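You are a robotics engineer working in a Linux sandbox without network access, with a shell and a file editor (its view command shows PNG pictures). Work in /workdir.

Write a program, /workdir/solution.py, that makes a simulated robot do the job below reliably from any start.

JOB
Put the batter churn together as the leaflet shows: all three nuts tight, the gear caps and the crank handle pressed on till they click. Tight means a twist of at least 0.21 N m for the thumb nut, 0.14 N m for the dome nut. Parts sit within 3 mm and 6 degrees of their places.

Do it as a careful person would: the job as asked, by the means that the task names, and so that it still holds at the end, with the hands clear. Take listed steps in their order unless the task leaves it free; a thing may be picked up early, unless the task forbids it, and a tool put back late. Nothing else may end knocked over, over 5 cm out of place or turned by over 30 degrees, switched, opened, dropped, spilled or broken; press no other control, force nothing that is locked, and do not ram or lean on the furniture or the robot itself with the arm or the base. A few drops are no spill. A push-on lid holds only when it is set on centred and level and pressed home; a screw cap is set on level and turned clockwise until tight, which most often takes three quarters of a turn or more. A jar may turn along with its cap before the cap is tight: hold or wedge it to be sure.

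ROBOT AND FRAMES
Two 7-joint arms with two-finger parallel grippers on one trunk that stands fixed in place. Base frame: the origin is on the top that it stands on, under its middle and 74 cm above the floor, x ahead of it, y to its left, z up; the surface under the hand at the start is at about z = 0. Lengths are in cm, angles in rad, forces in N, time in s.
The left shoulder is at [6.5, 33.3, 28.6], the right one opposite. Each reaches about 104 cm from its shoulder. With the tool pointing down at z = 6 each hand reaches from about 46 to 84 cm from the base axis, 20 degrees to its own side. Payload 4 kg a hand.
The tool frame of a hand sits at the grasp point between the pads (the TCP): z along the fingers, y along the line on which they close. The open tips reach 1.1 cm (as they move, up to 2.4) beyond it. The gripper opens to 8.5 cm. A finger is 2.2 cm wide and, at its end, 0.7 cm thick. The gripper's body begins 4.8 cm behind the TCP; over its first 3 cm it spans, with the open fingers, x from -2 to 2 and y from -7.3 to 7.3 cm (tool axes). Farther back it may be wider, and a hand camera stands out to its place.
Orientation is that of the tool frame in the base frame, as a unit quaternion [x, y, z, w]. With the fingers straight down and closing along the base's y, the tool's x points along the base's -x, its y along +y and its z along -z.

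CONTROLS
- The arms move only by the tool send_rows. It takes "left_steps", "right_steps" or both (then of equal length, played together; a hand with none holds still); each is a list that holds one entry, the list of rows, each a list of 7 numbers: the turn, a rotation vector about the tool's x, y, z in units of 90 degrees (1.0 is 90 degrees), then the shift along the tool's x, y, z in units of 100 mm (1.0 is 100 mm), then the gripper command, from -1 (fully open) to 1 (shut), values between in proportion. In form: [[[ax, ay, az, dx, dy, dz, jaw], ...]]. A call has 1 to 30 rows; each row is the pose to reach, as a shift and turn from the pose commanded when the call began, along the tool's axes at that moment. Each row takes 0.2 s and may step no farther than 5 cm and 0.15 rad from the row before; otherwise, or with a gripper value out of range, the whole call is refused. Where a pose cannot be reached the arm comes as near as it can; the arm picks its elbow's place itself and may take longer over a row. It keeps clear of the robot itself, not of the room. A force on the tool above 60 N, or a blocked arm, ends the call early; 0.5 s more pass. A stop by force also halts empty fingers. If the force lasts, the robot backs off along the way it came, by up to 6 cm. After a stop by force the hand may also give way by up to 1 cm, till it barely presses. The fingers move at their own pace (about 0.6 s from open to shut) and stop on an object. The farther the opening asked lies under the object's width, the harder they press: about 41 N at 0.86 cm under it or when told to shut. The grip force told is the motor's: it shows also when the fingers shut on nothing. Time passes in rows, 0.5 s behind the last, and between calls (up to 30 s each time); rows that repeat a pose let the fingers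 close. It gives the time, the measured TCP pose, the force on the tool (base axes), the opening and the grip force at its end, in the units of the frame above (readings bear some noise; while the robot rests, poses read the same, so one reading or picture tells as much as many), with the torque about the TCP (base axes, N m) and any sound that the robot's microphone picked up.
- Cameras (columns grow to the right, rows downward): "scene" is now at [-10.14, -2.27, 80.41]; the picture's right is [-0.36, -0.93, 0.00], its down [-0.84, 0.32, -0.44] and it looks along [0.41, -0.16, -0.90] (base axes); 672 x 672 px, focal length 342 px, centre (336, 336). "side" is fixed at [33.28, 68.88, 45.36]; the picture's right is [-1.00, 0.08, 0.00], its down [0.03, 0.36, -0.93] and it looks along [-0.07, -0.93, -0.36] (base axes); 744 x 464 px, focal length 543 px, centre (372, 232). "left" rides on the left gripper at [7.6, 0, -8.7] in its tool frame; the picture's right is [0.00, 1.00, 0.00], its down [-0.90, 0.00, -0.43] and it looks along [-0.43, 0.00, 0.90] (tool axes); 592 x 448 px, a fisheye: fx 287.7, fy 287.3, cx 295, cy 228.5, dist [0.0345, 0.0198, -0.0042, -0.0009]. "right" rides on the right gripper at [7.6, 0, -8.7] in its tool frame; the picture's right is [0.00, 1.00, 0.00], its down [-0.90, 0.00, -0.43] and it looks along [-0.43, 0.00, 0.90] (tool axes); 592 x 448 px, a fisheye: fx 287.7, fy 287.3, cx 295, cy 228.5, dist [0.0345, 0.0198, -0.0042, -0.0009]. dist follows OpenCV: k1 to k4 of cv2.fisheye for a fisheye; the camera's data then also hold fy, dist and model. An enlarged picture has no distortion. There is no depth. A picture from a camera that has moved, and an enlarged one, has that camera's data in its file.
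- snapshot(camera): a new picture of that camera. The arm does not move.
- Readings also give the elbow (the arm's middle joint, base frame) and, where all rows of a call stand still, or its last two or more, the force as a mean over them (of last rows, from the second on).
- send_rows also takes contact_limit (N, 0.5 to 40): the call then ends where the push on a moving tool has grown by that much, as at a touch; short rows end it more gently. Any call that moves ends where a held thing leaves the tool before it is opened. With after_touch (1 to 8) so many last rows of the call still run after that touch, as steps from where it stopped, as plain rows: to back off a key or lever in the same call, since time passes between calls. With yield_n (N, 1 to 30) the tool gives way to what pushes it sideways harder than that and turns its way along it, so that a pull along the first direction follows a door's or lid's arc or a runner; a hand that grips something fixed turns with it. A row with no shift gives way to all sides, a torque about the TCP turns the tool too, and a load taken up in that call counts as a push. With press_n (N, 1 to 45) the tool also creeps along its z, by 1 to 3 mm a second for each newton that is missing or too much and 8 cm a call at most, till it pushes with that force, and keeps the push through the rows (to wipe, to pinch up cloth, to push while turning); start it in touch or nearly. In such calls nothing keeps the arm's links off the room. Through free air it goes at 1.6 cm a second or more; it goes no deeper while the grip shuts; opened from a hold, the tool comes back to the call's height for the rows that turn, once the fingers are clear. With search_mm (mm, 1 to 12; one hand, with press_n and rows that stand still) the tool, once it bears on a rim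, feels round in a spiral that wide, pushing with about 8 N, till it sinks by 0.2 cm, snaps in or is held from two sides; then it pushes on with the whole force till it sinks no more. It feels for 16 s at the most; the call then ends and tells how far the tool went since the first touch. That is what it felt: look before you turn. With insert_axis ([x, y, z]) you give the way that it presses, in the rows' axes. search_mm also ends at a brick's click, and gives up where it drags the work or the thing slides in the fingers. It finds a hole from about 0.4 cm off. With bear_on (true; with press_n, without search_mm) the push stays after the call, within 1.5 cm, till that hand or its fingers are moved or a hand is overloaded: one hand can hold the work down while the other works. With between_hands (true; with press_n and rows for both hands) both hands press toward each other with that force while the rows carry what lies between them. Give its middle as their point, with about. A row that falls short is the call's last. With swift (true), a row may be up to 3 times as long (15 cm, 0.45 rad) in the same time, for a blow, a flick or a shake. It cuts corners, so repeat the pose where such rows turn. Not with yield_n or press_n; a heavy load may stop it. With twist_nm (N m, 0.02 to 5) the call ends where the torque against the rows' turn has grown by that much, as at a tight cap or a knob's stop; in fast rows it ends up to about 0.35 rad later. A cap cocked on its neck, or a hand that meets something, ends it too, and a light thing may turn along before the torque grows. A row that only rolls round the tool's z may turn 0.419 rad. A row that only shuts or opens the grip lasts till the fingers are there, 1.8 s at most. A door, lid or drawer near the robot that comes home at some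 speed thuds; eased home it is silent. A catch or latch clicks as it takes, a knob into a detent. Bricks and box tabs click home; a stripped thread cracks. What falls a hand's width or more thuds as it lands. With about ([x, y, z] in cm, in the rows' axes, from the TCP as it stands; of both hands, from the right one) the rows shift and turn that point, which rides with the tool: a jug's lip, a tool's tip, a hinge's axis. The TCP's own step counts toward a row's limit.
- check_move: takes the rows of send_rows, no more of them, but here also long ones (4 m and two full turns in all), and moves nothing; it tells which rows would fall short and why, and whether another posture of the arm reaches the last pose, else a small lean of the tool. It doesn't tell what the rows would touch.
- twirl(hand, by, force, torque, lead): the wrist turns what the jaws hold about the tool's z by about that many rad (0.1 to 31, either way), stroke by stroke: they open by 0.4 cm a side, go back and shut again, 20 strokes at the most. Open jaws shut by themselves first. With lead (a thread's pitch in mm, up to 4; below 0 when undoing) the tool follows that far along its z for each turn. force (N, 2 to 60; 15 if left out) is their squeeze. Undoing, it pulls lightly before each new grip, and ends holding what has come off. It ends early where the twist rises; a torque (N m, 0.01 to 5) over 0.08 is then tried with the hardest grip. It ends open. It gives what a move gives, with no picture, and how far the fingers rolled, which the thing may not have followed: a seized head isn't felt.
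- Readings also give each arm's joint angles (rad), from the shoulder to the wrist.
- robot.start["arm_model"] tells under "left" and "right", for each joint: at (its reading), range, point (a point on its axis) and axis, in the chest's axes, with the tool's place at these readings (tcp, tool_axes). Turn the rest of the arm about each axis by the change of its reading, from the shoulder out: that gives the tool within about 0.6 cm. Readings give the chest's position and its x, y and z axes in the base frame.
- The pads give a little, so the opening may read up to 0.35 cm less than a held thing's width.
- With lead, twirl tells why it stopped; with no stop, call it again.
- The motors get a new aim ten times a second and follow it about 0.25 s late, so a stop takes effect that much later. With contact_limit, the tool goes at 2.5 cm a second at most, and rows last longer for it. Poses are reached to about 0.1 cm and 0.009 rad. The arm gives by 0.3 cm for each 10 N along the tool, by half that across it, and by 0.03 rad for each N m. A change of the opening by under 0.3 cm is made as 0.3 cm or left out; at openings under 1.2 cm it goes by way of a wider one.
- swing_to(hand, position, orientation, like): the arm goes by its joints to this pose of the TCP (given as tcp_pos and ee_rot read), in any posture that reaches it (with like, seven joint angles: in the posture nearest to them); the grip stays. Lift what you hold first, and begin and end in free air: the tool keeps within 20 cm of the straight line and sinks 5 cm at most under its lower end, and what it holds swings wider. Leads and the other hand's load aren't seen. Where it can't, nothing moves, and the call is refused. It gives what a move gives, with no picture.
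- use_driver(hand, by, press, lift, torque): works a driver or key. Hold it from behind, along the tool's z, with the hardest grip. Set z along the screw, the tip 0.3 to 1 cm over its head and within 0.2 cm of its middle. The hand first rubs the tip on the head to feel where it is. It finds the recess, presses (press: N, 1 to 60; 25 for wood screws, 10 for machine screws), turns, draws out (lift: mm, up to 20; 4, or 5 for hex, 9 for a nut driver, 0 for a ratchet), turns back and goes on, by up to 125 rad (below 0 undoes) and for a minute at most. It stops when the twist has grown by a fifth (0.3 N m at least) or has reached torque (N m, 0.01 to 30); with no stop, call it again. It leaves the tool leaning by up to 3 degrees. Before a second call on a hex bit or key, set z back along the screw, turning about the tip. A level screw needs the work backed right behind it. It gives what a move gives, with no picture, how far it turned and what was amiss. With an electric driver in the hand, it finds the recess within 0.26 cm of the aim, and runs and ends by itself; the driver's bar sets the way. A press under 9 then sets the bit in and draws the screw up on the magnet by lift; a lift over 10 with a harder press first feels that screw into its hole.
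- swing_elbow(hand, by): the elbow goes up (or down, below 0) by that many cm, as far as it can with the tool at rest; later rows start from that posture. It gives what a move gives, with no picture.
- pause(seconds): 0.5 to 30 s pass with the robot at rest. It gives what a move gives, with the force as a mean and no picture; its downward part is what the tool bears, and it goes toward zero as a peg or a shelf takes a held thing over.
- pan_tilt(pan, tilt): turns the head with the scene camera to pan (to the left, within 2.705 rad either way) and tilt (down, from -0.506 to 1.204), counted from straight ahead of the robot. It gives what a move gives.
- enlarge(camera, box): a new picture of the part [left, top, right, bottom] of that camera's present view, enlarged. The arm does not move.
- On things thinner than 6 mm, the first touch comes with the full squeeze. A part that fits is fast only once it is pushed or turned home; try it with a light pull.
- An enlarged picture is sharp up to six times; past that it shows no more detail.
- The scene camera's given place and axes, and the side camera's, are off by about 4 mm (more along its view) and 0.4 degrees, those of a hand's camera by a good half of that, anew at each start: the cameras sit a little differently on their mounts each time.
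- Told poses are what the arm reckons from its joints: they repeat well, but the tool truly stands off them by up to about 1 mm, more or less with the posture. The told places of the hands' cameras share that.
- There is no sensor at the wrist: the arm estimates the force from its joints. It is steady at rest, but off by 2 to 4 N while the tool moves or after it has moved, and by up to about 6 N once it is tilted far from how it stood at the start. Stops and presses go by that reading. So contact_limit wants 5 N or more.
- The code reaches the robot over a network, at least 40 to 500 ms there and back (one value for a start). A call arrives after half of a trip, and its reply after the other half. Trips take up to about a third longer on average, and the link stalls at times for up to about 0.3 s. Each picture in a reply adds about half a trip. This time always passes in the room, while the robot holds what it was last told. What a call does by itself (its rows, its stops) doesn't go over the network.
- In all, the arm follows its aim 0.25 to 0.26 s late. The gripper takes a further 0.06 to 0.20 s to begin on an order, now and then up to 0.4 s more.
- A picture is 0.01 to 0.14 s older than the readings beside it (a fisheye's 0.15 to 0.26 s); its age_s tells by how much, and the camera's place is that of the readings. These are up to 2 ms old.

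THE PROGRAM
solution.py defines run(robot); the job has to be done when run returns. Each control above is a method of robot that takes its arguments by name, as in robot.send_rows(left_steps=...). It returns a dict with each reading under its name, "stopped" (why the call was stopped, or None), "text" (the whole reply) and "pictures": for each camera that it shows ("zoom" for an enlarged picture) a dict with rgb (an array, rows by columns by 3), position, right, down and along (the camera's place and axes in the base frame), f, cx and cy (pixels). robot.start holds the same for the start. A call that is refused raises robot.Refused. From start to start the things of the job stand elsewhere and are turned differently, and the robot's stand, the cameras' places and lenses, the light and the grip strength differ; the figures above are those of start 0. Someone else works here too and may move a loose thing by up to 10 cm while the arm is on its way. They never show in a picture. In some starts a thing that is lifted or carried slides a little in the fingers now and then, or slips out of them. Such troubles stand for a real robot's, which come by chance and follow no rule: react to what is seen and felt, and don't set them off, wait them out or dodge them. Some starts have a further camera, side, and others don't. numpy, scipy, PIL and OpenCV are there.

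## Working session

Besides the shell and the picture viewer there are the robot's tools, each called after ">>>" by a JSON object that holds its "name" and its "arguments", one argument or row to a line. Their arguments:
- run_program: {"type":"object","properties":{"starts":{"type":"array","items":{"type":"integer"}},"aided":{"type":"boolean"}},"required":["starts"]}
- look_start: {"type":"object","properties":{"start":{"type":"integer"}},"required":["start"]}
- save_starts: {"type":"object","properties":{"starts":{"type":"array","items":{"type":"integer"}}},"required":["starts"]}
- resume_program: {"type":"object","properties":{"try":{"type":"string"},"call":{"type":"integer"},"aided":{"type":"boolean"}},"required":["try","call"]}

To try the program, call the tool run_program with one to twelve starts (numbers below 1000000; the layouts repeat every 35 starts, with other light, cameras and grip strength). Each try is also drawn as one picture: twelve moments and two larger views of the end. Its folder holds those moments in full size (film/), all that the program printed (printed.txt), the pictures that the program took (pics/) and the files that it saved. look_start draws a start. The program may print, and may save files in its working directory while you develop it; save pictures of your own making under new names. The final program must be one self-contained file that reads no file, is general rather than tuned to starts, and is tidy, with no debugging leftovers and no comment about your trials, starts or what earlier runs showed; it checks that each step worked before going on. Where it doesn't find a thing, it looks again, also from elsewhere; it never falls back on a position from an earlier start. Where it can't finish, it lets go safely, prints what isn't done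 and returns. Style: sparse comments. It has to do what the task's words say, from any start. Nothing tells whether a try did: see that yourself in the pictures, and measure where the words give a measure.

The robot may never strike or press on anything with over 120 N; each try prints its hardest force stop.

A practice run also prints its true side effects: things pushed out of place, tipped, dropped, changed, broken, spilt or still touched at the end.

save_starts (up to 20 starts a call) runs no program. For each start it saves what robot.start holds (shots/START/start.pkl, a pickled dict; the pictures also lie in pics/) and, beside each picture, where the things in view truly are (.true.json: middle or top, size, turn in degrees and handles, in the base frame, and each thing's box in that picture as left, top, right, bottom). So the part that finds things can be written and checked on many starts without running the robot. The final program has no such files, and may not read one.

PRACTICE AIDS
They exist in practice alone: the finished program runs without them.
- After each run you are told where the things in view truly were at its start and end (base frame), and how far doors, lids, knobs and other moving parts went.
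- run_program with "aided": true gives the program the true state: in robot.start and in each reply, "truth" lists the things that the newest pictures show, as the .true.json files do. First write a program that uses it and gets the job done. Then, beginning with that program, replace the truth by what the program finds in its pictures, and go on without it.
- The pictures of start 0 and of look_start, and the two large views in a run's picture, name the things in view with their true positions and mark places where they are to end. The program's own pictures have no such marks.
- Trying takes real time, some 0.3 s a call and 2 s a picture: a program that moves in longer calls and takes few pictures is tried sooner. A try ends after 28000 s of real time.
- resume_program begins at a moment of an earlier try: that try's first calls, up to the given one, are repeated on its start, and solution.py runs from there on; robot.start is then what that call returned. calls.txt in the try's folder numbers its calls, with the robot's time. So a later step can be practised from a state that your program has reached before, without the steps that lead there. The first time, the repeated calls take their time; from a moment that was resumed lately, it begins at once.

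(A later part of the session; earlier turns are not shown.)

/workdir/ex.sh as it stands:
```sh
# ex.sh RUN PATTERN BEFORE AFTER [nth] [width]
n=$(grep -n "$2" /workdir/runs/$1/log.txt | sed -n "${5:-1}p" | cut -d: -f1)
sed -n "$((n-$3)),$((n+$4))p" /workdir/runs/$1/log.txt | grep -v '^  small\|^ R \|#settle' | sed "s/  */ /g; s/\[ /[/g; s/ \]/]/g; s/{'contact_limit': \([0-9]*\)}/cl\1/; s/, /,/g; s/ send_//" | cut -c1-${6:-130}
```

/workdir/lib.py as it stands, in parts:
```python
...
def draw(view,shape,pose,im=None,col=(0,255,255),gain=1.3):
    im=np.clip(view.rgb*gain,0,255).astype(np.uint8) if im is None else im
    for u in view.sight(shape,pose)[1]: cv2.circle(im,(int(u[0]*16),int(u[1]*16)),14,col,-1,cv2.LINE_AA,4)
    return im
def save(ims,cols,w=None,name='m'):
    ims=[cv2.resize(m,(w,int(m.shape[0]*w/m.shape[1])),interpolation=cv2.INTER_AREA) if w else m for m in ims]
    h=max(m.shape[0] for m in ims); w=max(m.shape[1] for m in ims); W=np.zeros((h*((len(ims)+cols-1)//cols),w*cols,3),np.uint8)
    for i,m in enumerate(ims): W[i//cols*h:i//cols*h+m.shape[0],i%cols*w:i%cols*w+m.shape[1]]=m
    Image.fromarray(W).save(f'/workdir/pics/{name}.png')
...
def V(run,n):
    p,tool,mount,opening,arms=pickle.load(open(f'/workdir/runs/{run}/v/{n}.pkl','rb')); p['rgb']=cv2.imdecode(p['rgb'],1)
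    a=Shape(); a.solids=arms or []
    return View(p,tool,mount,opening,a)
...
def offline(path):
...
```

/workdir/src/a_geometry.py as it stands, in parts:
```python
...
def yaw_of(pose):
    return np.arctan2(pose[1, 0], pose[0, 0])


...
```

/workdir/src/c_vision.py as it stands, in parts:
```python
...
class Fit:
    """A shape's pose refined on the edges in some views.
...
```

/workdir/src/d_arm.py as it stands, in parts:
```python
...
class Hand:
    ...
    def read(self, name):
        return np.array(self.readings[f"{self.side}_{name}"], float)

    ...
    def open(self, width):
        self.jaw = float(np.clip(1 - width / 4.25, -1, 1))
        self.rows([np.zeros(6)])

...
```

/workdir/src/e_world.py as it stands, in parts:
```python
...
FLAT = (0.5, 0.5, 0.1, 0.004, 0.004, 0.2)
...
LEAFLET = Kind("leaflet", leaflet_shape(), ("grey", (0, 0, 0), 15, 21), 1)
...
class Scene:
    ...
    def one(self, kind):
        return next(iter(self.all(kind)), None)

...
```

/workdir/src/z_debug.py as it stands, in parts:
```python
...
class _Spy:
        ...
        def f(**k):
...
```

>>> {"name": "run_program", "arguments": {
  "starts": [108,30,31,32,33,34,112,120,106,107],
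  "aided": true
}}

```text
start 108: the program ran to its end; ended at 2222 s after 772 calls; force stops 0; side effects: none; picture: runs/029_start108/film.png
truly, at the start (base frame, cm): churn foot middle [35.7, -18.8, 6.3], turned -122.0 degrees; steel mixing bowl middle [46.2, 13.1, 3.8], turned 100.0 degrees; churn bridge middle [17.4, 13.5, 4.1], turned -50.0 degrees; wire beater middle [46.4, -40.8, 6.6], turned -90.0 degrees; bowl wiper middle [46.4, -54.0, 5.3], turned -90.0 degrees; small gear middle [21.9, -45.8, 1.3], turned -74.0 degrees; wire beater middle [60.0, -56.1, 1.6], turned 175.0 degrees; bowl wiper middle [46.4, -59.5, 5.3], turned -90.0 degrees; small gear middle [23.4, -51.2, 1.3], turned -74.0 degrees; large gear middle [33.0, -54.7, 2.7], turned -74.0 degrees; crank arm middle [33.2, -63.8, 1.7], turned -74.0 degrees; gear cap middle [27.0, -44.4, 1.1], turned -74.0 degrees; thumb nut middle [25.0, -56.6, 1.0], turned -74.0 degrees; gear cap middle [28.4, -49.2, 1.1], turned -74.0 degrees; thumb nut middle [26.5, -62.2, 1.0], turned -74.0 degrees; crank handle middle [28.1, -67.6, 2.2], turned -74.0 degrees
truly, at the end (base frame, cm): churn foot middle [35.7, -18.8, 6.3], turned -122.0 degrees; steel mixing bowl middle [35.7, -18.9, 5.2], turned 93.0 degrees; churn bridge middle [35.7, -18.9, 13.9], turned -122.0 degrees; wire beater middle [37.6, -16.0, 8.5], turned -31.0 degrees; bowl wiper middle [32.3, -24.2, 8.9], turned 58.0 degrees; small gear middle [33.9, -21.7, 13.0], turned -152.0 degrees; wire beater middle [33.9, -21.7, 8.5], turned -152.0 degrees; bowl wiper middle [39.1, -13.5, 8.9], turned 57.0 degrees; small gear middle [37.6, -16.0, 13.0], turned -32.0 degrees; large gear middle [35.7, -18.8, 14.4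], turned 57.0 degrees; crank arm middle [37.1, -16.6, 16.7], turned 57.0 degrees; gear cap middle [37.6, -16.0, 14.6], turned -58.0 degrees; thumb nut middle [41.5, -9.7, 12.0], turned -28.0 degrees; gear cap middle [33.9, -21.7, 14.6], turned 0.0 degrees; thumb nut middle [29.9, -28.0, 12.0], turned -57.0 degrees; crank handle middle [39.0, -13.8, 18.1], turned 6.0 degrees
The churn is assembled.

start 30: the program ran to its end; ended at 2447 s after 784 calls; force stops 0; side effects: none; picture: runs/029_start30/film.png
truly, at the start (base frame, cm): churn foot middle [24.8, 9.6, 6.3], turned 105.0 degrees; steel mixing bowl middle [40.5, 35.0, 3.8], turned -96.0 degrees; churn bridge middle [23.5, 38.7, 5.3], turned -94.0 degrees; wire beater middle [44.4, 13.0, 1.8], turned -17.0 degrees; bowl wiper middle [44.8, -22.6, 5.3], turned -94.0 degrees; small gear middle [23.0, -11.6, 1.3], turned -94.0 degrees; wire beater middle [46.4, -42.9, 1.6], turned -138.0 degrees; bowl wiper middle [44.4, -28.1, 5.3], turned -94.0 degrees; small gear middle [22.5, -17.2, 1.3], turned -94.0 degrees; large gear middle [30.4, -23.7, 2.7], turned -94.0 degrees; crank arm middle [27.4, -32.4, 1.7], turned -94.0 degrees; gear cap middle [28.3, -12.0, 1.1], turned -94.0 degrees; thumb nut middle [22.1, -22.8, 1.0], turned -94.0 degrees; gear cap middle [27.9, -17.0, 1.1], turned -94.0 degrees; thumb nut middle [21.7, -28.6, 1.0], turned -94.0 degrees; crank handle middle [21.2, -34.2, 2.2], turned -94.0 degrees
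truly, at the end (base frame, cm): churn foot middle [24.8, 9.6, 6.3], turned 105.0 degrees; steel mixing bowl middle [24.8, 9.6, 5.2], turned -147.0 degrees; churn bridge middle [24.8, 9.6, 13.9], turned -75.0 degrees; wire beater middle [24.0, 12.9, 8.5], turned 15.0 degrees; bowl wiper middle [26.4, 3.5, 8.9], turned -75.0 degrees; small gear middle [25.6, 6.4, 13.0], turned -120.0 degrees; wire beater middle [25.7, 6.4, 8.5], turned 150.0 degrees; bowl wiper middle [23.2, 15.8, 8.9], turned -76.0 degrees; small gear middle [24.0, 12.9, 13.0], turned -75.0 degrees; large gear middle [24.8, 9.6, 14.4], turned 16.0 degrees; crank arm middle [25.6, 7.0, 16.7], turned -74.0 degrees; gear cap middle [24.0, 12.9, 14.6], turned -117.0 degrees; thumb nut middle [22.1, 20.0, 12.0], turned 165.0 degrees; thumb nut middle [27.5, -0.9, 12.0], turned -133.0 degrees; crank handle middle [26.5, 3.9, 18.1], turned -97.0 degrees; dome nut middle [24.8, 9.6, 17.8], turned -3.0 degrees
Setting right: the beater is not where it was.
The churn is assembled.

start 31: the program ran to its end; ended at 2202 s after 737 calls; force stops 0; side effects: none; picture: runs/029_start31/film.png
truly, at the start (base frame, cm): churn foot middle [25.6, 13.4, 6.3], turned -88.0 degrees; steel mixing bowl middle [44.5, 51.4, 3.8], turned -161.0 degrees; churn bridge middle [21.2, 46.5, 5.0], turned -122.0 degrees; wire beater middle [54.7, -26.3, 1.6], turned -119.0 degrees; bowl wiper middle [40.2, -22.5, 5.3], turned -82.0 degrees; small gear middle [20.4, -8.5, 1.3], turned -97.0 degrees; wire beater middle [41.2, 6.0, 1.8], turned 129.0 degrees; bowl wiper middle [41.0, -27.9, 5.3], turned -82.0 degrees; small gear middle [19.7, -14.1, 1.3], turned -97.0 degrees; large gear middle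 [27.2, -21.0, 2.7], turned -97.0 degrees; crank arm middle [23.8, -29.5, 1.7], turned -97.0 degrees; gear cap middle [25.6, -9.2, 1.1], turned -97.0 degrees; thumb nut middle [19.0, -19.7, 1.0], turned -97.0 degrees; gear cap middle [25.0, -14.1, 1.1], turned -97.0 degrees; thumb nut middle [18.3, -25.4, 1.0], turned -97.0 degrees; crank handle middle [17.6, -31.0, 2.2], turned -97.0 degrees
truly, at the end (base frame, cm): churn foot middle [25.6, 13.4, 6.3], turned -88.0 degrees; steel mixing bowl middle [25.6, 13.5, 5.2], turned 105.0 degrees; churn bridge middle [25.6, 13.5, 13.9], turned 92.0 degrees; wire beater middle [25.8, 10.1, 8.5], turned -133.0 degrees; bowl wiper middle [25.9, 7.1, 8.9], turned -88.0 degrees; small gear middle [25.6, 16.8, 13.0], turned -104.0 degrees; wire beater middle [25.5, 16.8, 8.5], turned -14.0 degrees; bowl wiper middle [25.5, 19.8, 8.9], turned 91.0 degrees; small gear middle [25.8, 10.1, 13.0], turned -134.0 degrees; large gear middle [25.7, 13.5, 14.4], turned -88.0 degrees; crank arm middle [25.8, 10.8, 16.6], turned -88.0 degrees; thumb nut middle [26.0, 2.6, 12.0], turned -131.0 degrees; gear cap middle [25.5, 16.8, 14.6], turned -50.0 degrees; thumb nut middle [25.3, 24.2, 12.0], turned -158.0 degrees; crank handle middle [25.9, 7.5, 18.1], turned -44.0 degrees; dome nut middle [25.6, 13.5, 17.8], turned -22.0 degrees
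Setting right: the bowl is not where it was.
The churn is assembled.

start 32: the program ran to its end; ended at 2597 s after 932 calls; force stops 0; side effects: none; picture: runs/029_start32/film.png
truly, at the start (base frame, cm): churn foot middle [28.1, 16.2, 6.3], turned 84.0 degrees; steel mixing bowl middle [36.0, 44.4, 3.8], turned -74.0 degrees; churn bridge middle [17.0, 53.9, 5.3], turned 73.0 degrees; wire beater middle [40.5, 4.9, 1.8], turned -6.0 degrees; bowl wiper middle [41.7, -21.9, 5.3], turned -93.0 degrees; small gear middle [21.3, -6.3, 1.3], turned -86.0 degrees; wire beater middle [11.0, -2.1, 1.6], turned 70.0 degrees; bowl wiper middle [41.4, -27.4, 5.3], turned -93.0 degrees; small gear middle [21.6, -11.9, 1.3], turned -86.0 degrees; large gear middle [30.3, -17.2, 2.7], turned -86.0 degrees; crank arm middle [28.6, -26.2, 1.7], turned -86.0 degrees; gear cap middle [26.6, -5.9, 1.1], turned -86.0 degrees; thumb nut middle [22.0, -17.5, 1.0], turned -86.0 degrees; gear cap middle [26.9, -10.9, 1.1], turned -86.0 degrees; thumb nut middle [22.4, -23.2, 1.0], turned -86.0 degrees; crank handle middle [22.7, -28.8, 2.2], turned -86.0 degrees
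truly, at the end (base frame, cm): churn foot middle [28.1, 16.2, 6.3], turned 84.0 degrees; steel mixing bowl middle [28.0, 16.3, 5.2], turned -169.0 degrees; churn bridge middle [28.1, 16.1, 13.9], turned 84.0 degrees; wire beater middle [28.5, 19.5, 8.5], turned -6.0 degrees; bowl wiper middle [28.9, 22.5, 8.9], turned -96.0 degrees; small gear middle [28.5, 19.5, 13.0], turned -96.0 degrees; wire beater middle [27.8, 12.8, 8.5], turned 130.0 degrees; bowl wiper middle [27.4, 9.8, 8.9], turned -96.0 degrees; small gear middle [27.8, 12.7, 13.0], turned -50.0 degrees; large gear middle [28.1, 16.1, 14.4], turned -7.0 degrees; crank arm middle [27.8, 13.5, 16.7], turned -97.0 degrees; gear cap middle [28.5, 19.5, 14.6], turned -48.0 degrees; thumb nut middle [29.3, 26.9, 12.0], turned -92.0 degrees; gear cap middle [27.8, 12.8, 14.6], turned -59.0 degrees; thumb nut middle [26.9, 5.5, 12.0], turned -106.0 degrees; crank handle middle [27.4, 10.2, 18.1], turned -94.0 degrees
Setting right: the beater does not go home.
Setting right: the beater does not go home.
Setting right: the beater does not sit in its place.
Setting right: the beater is not where it was.
Setting right: the crank arm does not sit in its place.
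The churn is assembled.

start 33: the program ran to its end; ended at 2153 s after 813 calls; force stops 0; side effects: none; picture: runs/029_start33/film.png
truly, at the start (base frame, cm): churn foot middle [29.8, -22.9, 6.3], turned -2.0 degrees; steel mixing bowl middle [42.1, 14.4, 3.8], turned -96.0 degrees; churn bridge middle [35.9, -4.9, 3.7], turned 166.0 degrees; wire beater middle [54.8, -51.9, 1.6], turned -38.0 degrees; bowl wiper middle [39.8, -55.9, 5.3], turned -95.0 degrees; small gear middle [16.8, -41.2, 1.3], turned -93.0 degrees; wire beater middle [26.2, -72.9, 1.6], turned 151.0 degrees; bowl wiper middle [39.3, -61.3, 5.3], turned -95.0 degrees; small gear middle [16.5, -46.8, 1.3], turned -93.0 degrees; large gear middle [24.5, -53.1, 2.7], turned -93.0 degrees; crank arm middle [21.8, -61.9, 1.7], turned -93.0 degrees; gear cap middle [22.1, -41.5, 1.1], turned -93.0 degrees; thumb nut middle [16.3, -52.4, 1.0], turned -93.0 degrees; gear cap middle [21.8, -46.5, 1.1], turned -93.0 degrees; thumb nut middle [16.0, -58.2, 1.0], turned -93.0 degrees; crank handle middle [15.7, -63.8, 2.2], turned -93.0 degrees
truly, at the end (base frame, cm): churn foot middle [29.8, -22.9, 6.3], turned -2.0 degrees; steel mixing bowl middle [29.8, -23.0, 5.2], turned -93.0 degrees; churn bridge middle [29.7, -22.9, 13.9], turned 179.0 degrees; wire beater middle [26.3, -22.8, 8.5], turned -47.0 degrees; bowl wiper middle [36.0, -23.1, 8.9], turned -2.0 degrees; small gear middle [33.1, -23.0, 13.0], turned -169.0 degrees; wire beater middle [33.0, -22.9, 8.5], turned 11.0 degrees; bowl wiper middle [23.3, -22.7, 8.9], turned -1.0 degrees; small gear middle [26.3, -22.7, 13.0], turned -47.0 degrees; large gear middle [29.7, -22.9, 14.4], turned -92.0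 degrees; crank arm middle [32.3, -23.1, 16.7], turned -4.0 degrees; gear cap middle [26.3, -22.8, 14.6], turned -129.0 degrees; thumb nut middle [19.0, -22.6, 12.0], turned -57.0 degrees; gear cap middle [33.0, -22.9, 14.6], turned -125.0 degrees; thumb nut middle [40.6, -23.2, 12.0], turned -55.0 degrees; crank handle middle [35.6, -23.3, 18.1], turned -11.0 degrees
Setting right: the bowl is not where it was.
The churn is assembled.

start 34: the program ran to its end; ended at 1159 s after 408 calls; force stops 24, the hardest at 72 N; side effects: mx beater0 is still touched; mixer kit leaflet is still touched; picture: runs/029_start34/film.png
truly, at the start (base frame, cm): churn foot middle [19.0, -0.2, 6.3], turned -83.0 degrees; steel mixing bowl middle [32.7, 25.0, 3.8], turned -90.0 degrees; churn bridge middle [18.0, 32.0, 5.3], turned 91.0 degrees; wire beater middle [35.3, -14.6, 1.8], turned 107.0 degrees; bowl wiper middle [35.9, -34.8, 5.3], turned -90.0 degrees; small gear middle [17.6, -20.0, 1.3], turned -90.0 degrees; wire beater middle [39.8, -54.0, 1.6], turned 140.0 degrees; bowl wiper middle [35.9, -40.3, 5.3], turned -90.0 degrees; small gear middle [17.6, -25.6, 1.3], turned -90.0 degrees; large gear middle [25.9, -31.5, 2.7], turned -90.0 degrees; crank arm middle [23.6, -40.4, 1.7], turned -90.0 degrees; gear cap middle [22.9, -20.0, 1.1], turned -90.0 degrees; thumb nut middle [17.6, -31.2, 1.0], turned -90.0 degrees; gear cap middle [22.9, -25.0, 1.1], turned -90.0 degrees; thumb nut middle [17.6, -37.0, 1.0], turned -90.0 degrees; crank handle middle [17.6, -42.6, 2.2], turned -90.0 degrees
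truly, at the end (base frame, cm): churn foot middle [19.0, -0.2, 6.3], turned -83.0 degrees; steel mixing bowl middle [19.0, -0.1, 5.2], turned -35.0 degrees; churn bridge middle [19.0, -0.2, 13.9], turned 97.0 degrees; wire beater middle [54.3, -29.5, 5.2], turned 137.0 degrees; bowl wiper middle [19.8, -6.5, 8.9], turned 96.0 degrees; small gear middle [17.6, -20.0, 1.3], turned -90.0 degrees; wire beater middle [18.5, 3.1, 8.5], turned -44.0 degrees; bowl wiper middle [18.3, 6.1, 8.9], turned 97.0 degrees; small gear middle [17.6, -25.6, 1.3], turned -90.0 degrees; large gear middle [25.9, -31.5, 2.7], turned -90.0 degrees; crank arm middle [23.6, -40.4, 1.7], turned -90.0 degrees; gear cap middle [22.9, -20.0, 1.1], turned -90.0 degrees; thumb nut middle [17.6, 10.5, 12.0], turned 150.0 degrees; gear cap middle [22.9, -25.0, 1.1], turned -90.0 degrees; thumb nut middle [20.3, -10.9, 12.0], turned -48.0 degrees; crank handle middle [17.6, -42.6, 2.2], turned -90.0 degrees
Setting right: the bridge has moved.
Setting right: the arm was stopped on its way.
Setting right: the arm was stopped on its way.
Setting right: the arm was stopped on its way.
Setting right: the arm was stopped on its way.
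Setting right: the arm was stopped on its way.
Setting right: the arm was stopped on its way.
Setting right: the arm was stopped on its way.
Setting right: the arm was stopped on its way.
Setting right: the arm was stopped on its way.
Setting right: the arm was stopped on its way.
Setting right: the arm was stopped on its way.
Setting right: the arm was stopped on its way.
Stopped, as it went wrong 12 times. Not done: beaters, small gears, gear caps, large gear, crank arm, dome nut, crank handle.
Setting right: the arm was stopped on its way.
Setting right: the arm was stopped on its way.
Setting right: the arm was stopped on its way.
Setting right: the arm was stopped on its way.
Setting right: the arm was stopped on its way.
Setting right: the arm was stopped on its way.
Setting right: the arm was stopped on its way.
Setting right: the arm was stopped on its way.
Setting right: the arm was stopped on its way.
Setting right: the arm was stopped on its way.
Setting right: the arm was stopped on its way.
Setting right: the arm was stopped on its way.
The hands could not be parked.

start 112: the program ran to its end; ended at 2182 s after 747 calls; force stops 0; side effects: none; picture: runs/029_start112/film.png
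truly, at the start (base frame, cm): churn foot middle [30.0, 4.5, 6.3], turned -6.0 degrees; steel mixing bowl middle [39.6, 40.1, 3.8], turned -114.0 degrees; churn bridge middle [20.1, 43.8, 5.3], turned 91.0 degrees; wire beater middle [47.5, -7.8, 4.2], turned -167.0 degrees; bowl wiper middle [46.4, -25.6, 5.3], turned -90.0 degrees; small gear middle [27.6, -10.0, 1.3], turned -90.0 degrees; wire beater middle [42.4, -40.9, 1.6], turned -79.0 degrees; bowl wiper middle [46.4, -31.1, 5.3], turned -90.0 degrees; small gear middle [27.6, -15.6, 1.3], turned -90.0 degrees; large gear middle [35.9, -21.5, 2.7], turned -90.0 degrees; crank arm middle [33.6, -30.4, 1.7], turned -90.0 degrees; gear cap middle [32.9, -10.0, 1.1], turned -90.0 degrees; thumb nut middle [27.6, -21.2, 1.0], turned -90.0 degrees; gear cap middle [32.9, -15.0, 1.1], turned -90.0 degrees; thumb nut middle [27.6, -27.0, 1.0], turned -90.0 degrees; crank handle middle [27.6, -32.6, 2.2], turned -90.0 degrees
truly, at the end (base frame, cm): churn foot middle [30.0, 4.5, 6.3], turned -6.0 degrees; steel mixing bowl middle [29.9, 4.6, 5.2], turned -88.0 degrees; churn bridge middle [30.0, 4.6, 13.9], turned -6.0 degrees; wire beater middle [33.4, 4.1, 8.5], turned -51.0 degrees; bowl wiper middle [23.8, 5.2, 8.9], turned 174.0 degrees; small gear middle [26.7, 4.9, 13.0], turned -7.0 degrees; wire beater middle [26.7, 4.9, 8.5], turned -7.0 degrees; bowl wiper middle [36.2, 3.9, 8.9], turned 174.0 degrees; small gear middle [33.4, 4.2, 13.0], turned -52.0 degrees; large gear middle [30.1, 4.5, 14.4], turned -6.0 degrees; crank arm middle [27.4, 4.8, 16.7], turned 174.0 degrees; gear cap middle [26.7, 4.9, 14.6], turned -84.0 degrees; thumb nut middle [40.7, 3.4, 12.0], turned -105.0 degrees; gear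 cap middle [33.4, 4.2, 14.6], turned -64.0 degrees; thumb nut middle [19.2, 5.6, 12.0], turned -74.0 degrees; crank handle middle [24.1, 5.1, 18.1], turned -49.0 degrees
Setting right: the bowl is not where it was.
Setting right: the beater has slipped out of the fingers.
The churn is assembled.

start 120: the program ran to its end; ended at 2517 s after 802 calls; force stops 0; side effects: none; picture: runs/029_start120/film.png
truly, at the start (base frame, cm): churn foot middle [35.2, -4.9, 6.3], turned -92.0 degrees; steel mixing bowl middle [41.3, 22.1, 3.8], turned -83.0 degrees; churn bridge middle [16.4, 14.0, 5.3], turned -122.0 degrees; wire beater middle [47.7, -4.7, 1.8], turned -7.0 degrees; bowl wiper middle [47.8, -41.6, 5.3], turned -82.0 degrees; small gear middle [25.7, -27.6, 1.3], turned -87.0 degrees; wire beater middle [43.5, -18.1, 1.8], turned 99.0 degrees; bowl wiper middle [48.5, -47.0, 5.3], turned -82.0 degrees; small gear middle [26.0, -33.2, 1.3], turned -87.0 degrees; large gear middle [34.6, -38.6, 2.7], turned -87.0 degrees; crank arm middle [32.8, -47.6, 1.7], turned -87.0 degrees; gear cap middle [31.0, -27.3, 1.1], turned -87.0 degrees; thumb nut middle [26.3, -38.8, 1.0], turned -87.0 degrees; gear cap middle [31.2, -32.3, 1.1], turned -87.0 degrees; thumb nut middle [26.6, -44.6, 1.0], turned -87.0 degrees; crank handle middle [26.9, -50.1, 2.2], turned -87.0 degrees
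truly, at the end (base frame, cm): churn foot middle [35.2, -4.9, 6.3], turned -92.0 degrees; steel mixing bowl middle [35.1, -4.8, 5.2], turned -81.0 degrees; churn bridge middle [35.2, -5.0, 13.9], turned -92.0 degrees; wire beater middle [35.4, -1.5, 8.5], turned -3.0 degrees; bowl wiper middle [35.0, -11.3, 8.9], turned 88.0 degrees; small gear middle [35.2, -8.3, 13.0], turned 176.0 degrees; wire beater middle [35.1, -8.3, 8.5], turned 176.0 degrees; bowl wiper middle [35.4, 1.3, 8.9], turned 86.0 degrees; small gear middle [35.4, -1.5, 13.0], turned -2.0 degrees; large gear middle [35.2, -5.0, 14.4], turned -2.0 degrees; crank arm middle [35.3, -2.3, 16.6], turned 88.0 degrees; thumb nut middle [35.6, 5.9, 12.0], turned -57.0 degrees; gear cap middle [35.1, -8.3, 14.6], turned -75.0 degrees; thumb nut middle [34.8, -15.7, 12.0], turned -69.0 degrees; crank handle middle [35.5, 1.0, 18.1], turned 16.0 degrees; dome nut middle [35.2, -5.0, 17.8], turned -29.0 degrees
The churn is assembled.

start 106: the program ran to its end; ended at 2403 s after 794 calls; force stops 0; side effects: none; picture: runs/029_start106/film.png
truly, at the start (base frame, cm): churn foot middle [20.9, 15.5, 6.3], turned 88.0 degrees; steel mixing bowl middle [37.0, 41.3, 3.8], turned -93.0 degrees; churn bridge middle [12.3, 46.0, 4.0], turned -170.0 degrees; wire beater middle [39.5, 14.4, 1.8], turned 67.0 degrees; bowl wiper middle [41.9, -19.8, 5.3], turned -93.0 degrees; small gear middle [22.9, -9.0, 1.3], turned -89.0 degrees; wire beater middle [41.8, 3.1, 1.8], turned 105.0 degrees; bowl wiper middle [41.6, -25.3, 5.3], turned -93.0 degrees; small gear middle [23.0, -14.6, 1.3], turned -89.0 degrees; large gear middle [31.4, -20.4, 2.7], turned -89.0 degrees; crank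 arm middle [29.2, -29.4, 1.7], turned -89.0 degrees; gear cap middle [28.2, -9.0, 1.1], turned -89.0 degrees; thumb nut middle [23.1, -20.2, 1.0], turned -89.0 degrees; gear cap middle [28.3, -14.0, 1.1], turned -89.0 degrees; thumb nut middle [23.1, -26.0, 1.0], turned -89.0 degrees; crank handle middle [23.2, -31.6, 2.2], turned -89.0 degrees
truly, at the end (base frame, cm): churn foot middle [20.9, 15.5, 6.3], turned 88.0 degrees; steel mixing bowl middle [20.9, 15.5, 5.2], turned 175.0 degrees; churn bridge middle [21.0, 15.5, 13.9], turned 88.0 degrees; wire beater middle [20.8, 12.1, 8.5], turned -91.0 degrees; bowl wiper middle [20.7, 9.1, 8.9], turned -92.0 degrees; small gear middle [21.0, 18.8, 13.0], turned -90.0 degrees; wire beater middle [21.0, 18.8, 8.5], turned -91.0 degrees; bowl wiper middle [21.2, 21.8, 8.9], turned -91.0 degrees; small gear middle [20.8, 12.1, 13.0], turned 179.0 degrees; large gear middle [21.0, 15.5, 14.4], turned -3.0 degrees; crank arm middle [20.9, 12.8, 16.6], turned -92.0 degrees; gear cap middle [20.8, 12.1, 14.6], turned -105.0 degrees; thumb nut middle [20.5, 4.7, 12.0], turned -131.0 degrees; gear cap middle [21.0, 18.8, 14.6], turned -134.0 degrees; thumb nut middle [21.4, 26.3, 12.0], turned 78.0 degrees; crank handle middle [20.7, 9.5, 18.1], turned -132.0 degrees
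Setting right: the bridge is not where it was.
Setting right: the crank arm does not sit in its place.
The churn is assembled.

start 107: the program ran to its end; ended at 2386 s after 791 calls; force stops 0; side effects: none; picture: runs/029_start107/film.png
truly, at the start (base frame, cm): churn foot middle [29.5, 14.5, 6.3], turned 12.0 degrees; steel mixing bowl middle [41.5, 36.9, 3.8], turned -99.0 degrees; churn bridge middle [18.0, 40.5, 4.7], turned -77.0 degrees; wire beater middle [52.3, -16.8, 1.6], turned 145.0 degrees; bowl wiper middle [46.0, -28.1, 5.3], turned -77.0 degrees; small gear middle [24.4, -1.3, 1.3], turned -96.0 degrees; wire beater middle [46.7, -4.7, 1.8], turned -110.0 degrees; bowl wiper middle [47.2, -33.5, 5.3], turned -77.0 degrees; small gear middle [23.8, -6.9, 1.3], turned -96.0 degrees; large gear middle [31.4, -13.7, 2.7], turned -96.0 degrees; crank arm middle [28.2, -22.3, 1.7], turned -96.0 degrees; gear cap middle [29.7, -1.9, 1.1], turned -96.0 degrees; thumb nut middle [23.2, -12.5, 1.0], turned -96.0 degrees; gear cap middle [29.1, -6.9, 1.1], turned -96.0 degrees; thumb nut middle [22.6, -18.3, 1.0], turned -96.0 degrees; crank handle middle [22.0, -23.8, 2.2], turned -96.0 degrees
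truly, at the end (base frame, cm): churn foot middle [29.5, 14.6, 6.3], turned 12.0 degrees; steel mixing bowl middle [29.5, 14.6, 5.2], turned 177.0 degrees; churn bridge middle [29.5, 14.5, 13.9], turned -168.0 degrees; wire beater middle [26.3, 13.8, 8.5], turned 147.0 degrees; bowl wiper middle [23.4, 13.1, 8.9], turned -168.0 degrees; small gear middle [26.3, 13.8, 13.0], turned -33.0 degrees; wire beater middle [32.9, 15.3, 8.5], turned -78.0 degrees; bowl wiper middle [35.7, 15.8, 8.9], turned 11.0 degrees; small gear middle [32.9, 15.2, 13.0], turned -80.0 degrees; large gear middle [29.5, 14.5, 14.4], turned -78.0 degrees; crank arm middle [32.1, 14.9, 16.7], turned 10.0 degrees; gear cap middle [32.9, 15.3, 14.6], turned -67.0 degrees; thumb nut middle [40.1, 16.8, 12.0], turned -118.0 degrees; gear cap middle [26.3, 13.8, 14.6], turned -104.0 degrees; thumb nut middle [19.0, 12.3, 12.0], turned -149.0 degrees; crank handle middle [35.4, 15.6, 18.1], turned -35.0 degrees
Setting right: the bowl is not where it was.
Setting right: the wiper had to be put down.
The churn is assembled.
```

View /workdir/runs/029_start34/film.png

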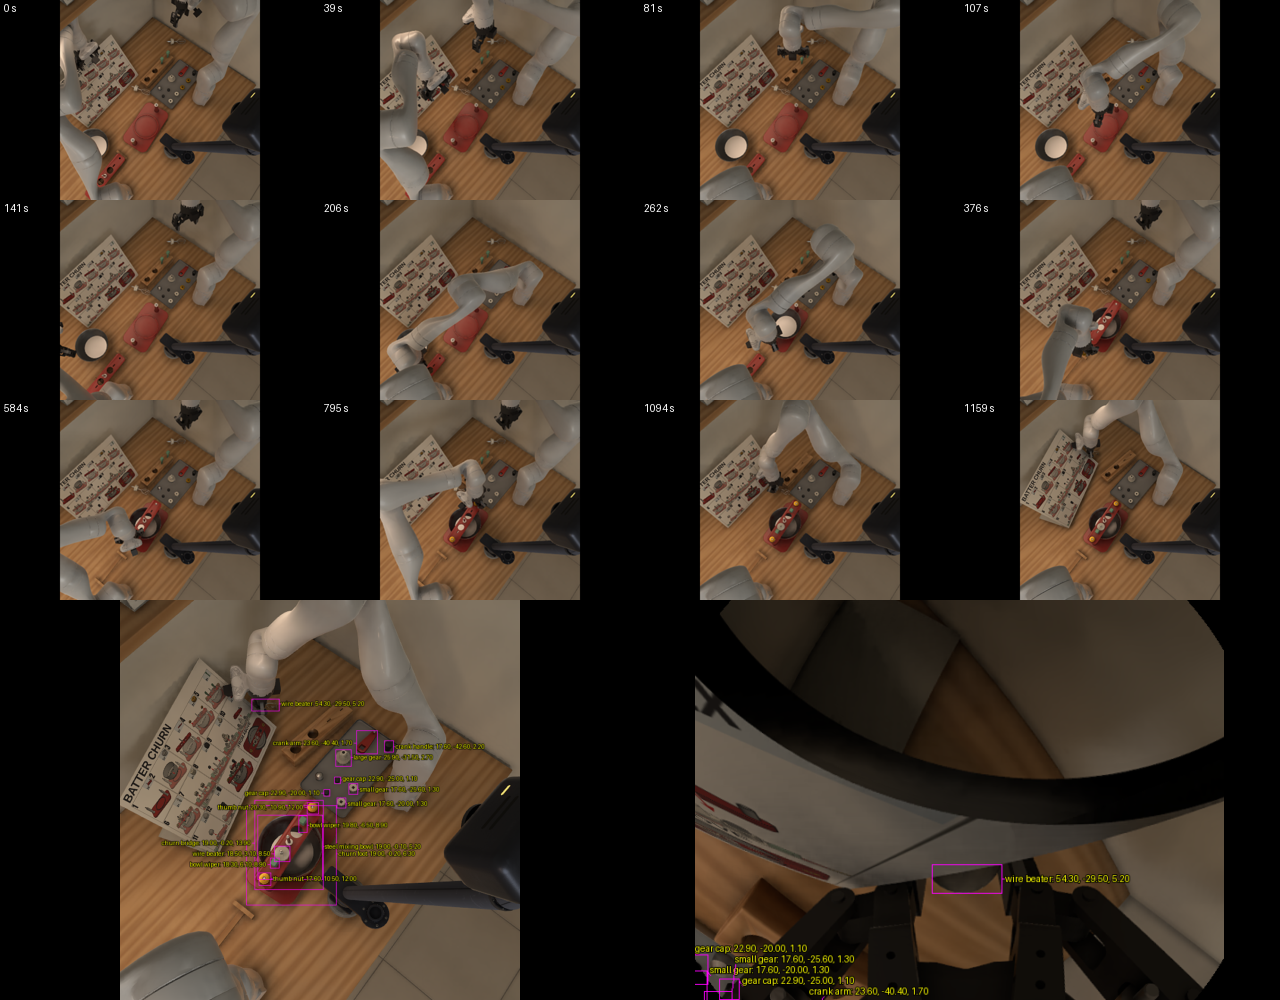

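```bash
cd /workdir; grep "leaflet\|^walls" runs/029_start34/log.txt | cut -c1-150; sh ex.sh 029_start34 "was stopped on its way" 20 8 1 170
```

```text
 R leaflet [53.6  6.3 13.5] 0.53 
walls (64.1483154842268, -58.60000000000028)
LEFT 367 wire beater [18.5,3.1,8.5] -44.0 0
 #367 t1056 r 1r j0.68 [19.71,3.19,14.87] F [1.8,-1.1,-3.0] w 1.36 0.0 
 #368 t1058 r 4r j0.68 [22.13,3.49,16.57] F [2.8,-2.2,-3.9] w 1.36 0.0 
confirm 135 0.64 0.65 351 [-0.23 0.18 0.74 -0.13 0.02 0.] [18.45 3.07 11.38]
CHECKPOINT beater1 call 370 real 1701
===== stage beater right 0.85 w 3.8 lean 0.0 lay 1.52 [35.46 -14.53 1.55] [51.99 -27.99 2.9]
 #371 t1076 r 1r j-0.29 [22.11,3.51,16.62] F [2.9,-2.1,-4.0] w 5.49 0.0 
 #372 t1079 r swing [31.28,-17.19,18.08] F [-1.2,-0.3,0.0] w 5.49 0.1 
 #373 t1081 r swing [31.28,-17.17,12.09] F [1.0,-0.4,-0.9] w 5.49 0.0 
far beater 136 0.61 399 [-0.16 0.03 -0.14 0.01 0.01 -0.02]
 #376 t1087 r 4r j-0.29 [38.14,-13.68,6.72] F [-0.7,-1.8,-0.4] w 5.49 0.1 
near 137 0.57 832 0.58 [38.02 -13.69 1.89] tilt 1.533
 #379 t1089 r 1r j-0.29 [38.16,-13.63,6.78] F [-0.5,0.6,-1.8] w 5.49 0.0 
 #380 t1092 r 10r j-0.29 cl9 [38.14,-13.67,3.21] F [0.7,-0.7,-1.0] w 5.49 0.0 
 #381 t1094 r 1r j1.00 [38.15,-13.66,3.25] F [0.6,-0.7,-0.7] w 3.74 34.9 
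grip 3.74
 #382 t1096 r 9r j1.00 cl20 [38.14,-13.64,7.79] F [1.2,-1.4,-2.2] w 3.74 34.4 
SLIDE 383 wire beater [-2.95 -0.02 1.52] -> [-1.28 0.05 4.42] at [37. -14.2 9.4] 107.0 25
 #383 t1099 r swing [38.25,-13.78,13.81] F [0.9,-2.3,-1.1] w 3.81 34.9 
 #384 t1105 r swing [47.93,-25.61,10.0] F [-0.6,-1.4,3.4] w 3.81 34.2 STOP stopped (right hand): the force on the tool passed its limit at 60 N (the readings are from aft
TROUBLE the arm was stopped on its way
 #385 t1108 r swing [48.02,-25.74,16.06] F [1.1,-1.3,-1.4] w 3.81 35.1 stops so far: 1,the hardest at 60 N
SLIDE 386 wire beater [-1.28 0.05 4.42] -> [-1.68 0.01 4.2] at [54.8 -28.9 5.3] 140.0 32
 #386 t1113 r swing [54.52,-27.17,9.47] F [-6.1,-1.2,4.1] w 3.81 35.5 STOP stopped (right hand): the force on the tool passed its limit at 66 N (the readings are from aft
TROUBLE the arm was stopped on its way
 #387 t1115 r swing [54.45,-27.0,9.48] F [-7.3,-2.8,3.6] w 3.81 34.7 STOP stopped (right hand): the force on the tool passed its limit at 71 N (the readings are from afte
TROUBLE the arm was stopped on its way
 #388 t1117 r swing [54.49,-26.91,9.38] F [-7.5,-1.0,3.3] w 3.81 34.5 STOP stopped (right hand): the force on the tool passed its limit at 70 N (the readings are from aft
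TROUBLE the arm was stopped on its way
```

```bash
cd /workdir; grep -n "^vantage\|  large" runs/029_start34/log.txt | head -14 | cut -c1-130; grep -h " R leaflet" runs/02[679]*/log.txt | awk '{printf "%s %s %s %s %s| ", $3,$4,$5,$6,$7}'; grep -n LEAFLET_DEPTH src/b_shapes.py | head -1; cat > q5.py <<'E'
exec(open('lib.py').read())
import os
run='029_start34'; w=offline(run+'/ck_calib.pkl'); P=w.scene.one(LEAFLET).pose; print(P[:3,3],yaw_of(P))
ims=[]
for n in range(2,60):
    v=V(run,n)
    if v.bend is not None and len(ims)<6:
        ims.append(draw(v,LEAFLET.shape,P)); f=Fit(LEAFLET.shape,[v],P,FLAT,0.5); print(n,round(f.score,2),round(f.weakest,2),f.count)
save(ims,3,500)
E
python q5.py
```

```text
5:  large foot [19.2  0.2] 0.84 211
6:  large foot [20.1 32.6] 0.19 109
7:  large tray [ 22.8 -31.3] 0.75 132
8:  large tray [34.5 29.9] 0.1 132
9:  large bridge [18.3 32.6] 0.7 262
10:  large bowl [ 22.8 -24.1] 0.35 125
11:  large bowl [33.6 29.9] 0.69 116
40:vantage 1 left [32.75 -0.72 28.01] lacking ['dome nut', 'beater']
51:vantage 2 right [ 32.76 -24.74  27.99] lacking []
[ 63.8 -20.4 13.4] 0.87| [ 63.6 -23.7 13.5] 0.67| [63.7 9.7 13.5] 0.91 | [ 58.1 -20.5 13.5] 0.94| [58.1 12.8 13.5] 0.93 | [ 63.5 -20.9 13.5] 0.69| [58.6 18. 13.5] 0.95 | [63.2 7.1 13.5] 0.88 | [ 64.3 -15.9 13.6] 0.93| [64.3 9.5 13.5] 0.88 | [ 64. -19.2 13.4] 0.66| [58.6 14.4 13.5] 0.93 | [63.4 9.4 13.5] 0.91 | [63.9 -1.3 13.5] 0.65 | [ 62. -30.5 13.6] 0.73| [63.4 6.8 13.5] 0.85 | [ 64.9 -24.8 13.5] 0.76| [ 63.3 -24.1 13.5] 0.61| [63.7 9.6 13.5] 0.91 | [ 63.6 -20.9 13.5] 0.92| [58.6 18. 13.6] 0.94 | [64.2 9.4 13.5] 0.58 | [ 64.2 -19.3 13.4] 0.65| [58.5 14.5 13.5] 0.93 | [63.9 9.8 13.5] 0.86 | [ 63.1 -24.1 13.5] 0.88| [63.8 12.4 13.5] 0.83 | [64. -5.1 13.5] 0.93 | [64. 9.5 13.4] 0.79 | [58.9 14.6 13.6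] 0.92 | [58.6 14.6 13.5] 0.95 | [ 62.2 -20.3 13.5] 0.65| [53.6 6.3 13.5] 0.53 | 179:TRAY_TOP, LEAFLET_DEPTH = 0.4, 21.0
[43.15  6.27  0.03] -0.0015942840780142288
2 0.66 0.02 87
19 0.52 0.13 49
25 0.6 0.0 79
28 0.66 0.23 26
31 0.73 0.0 64
34 0.8 0.0 56
```

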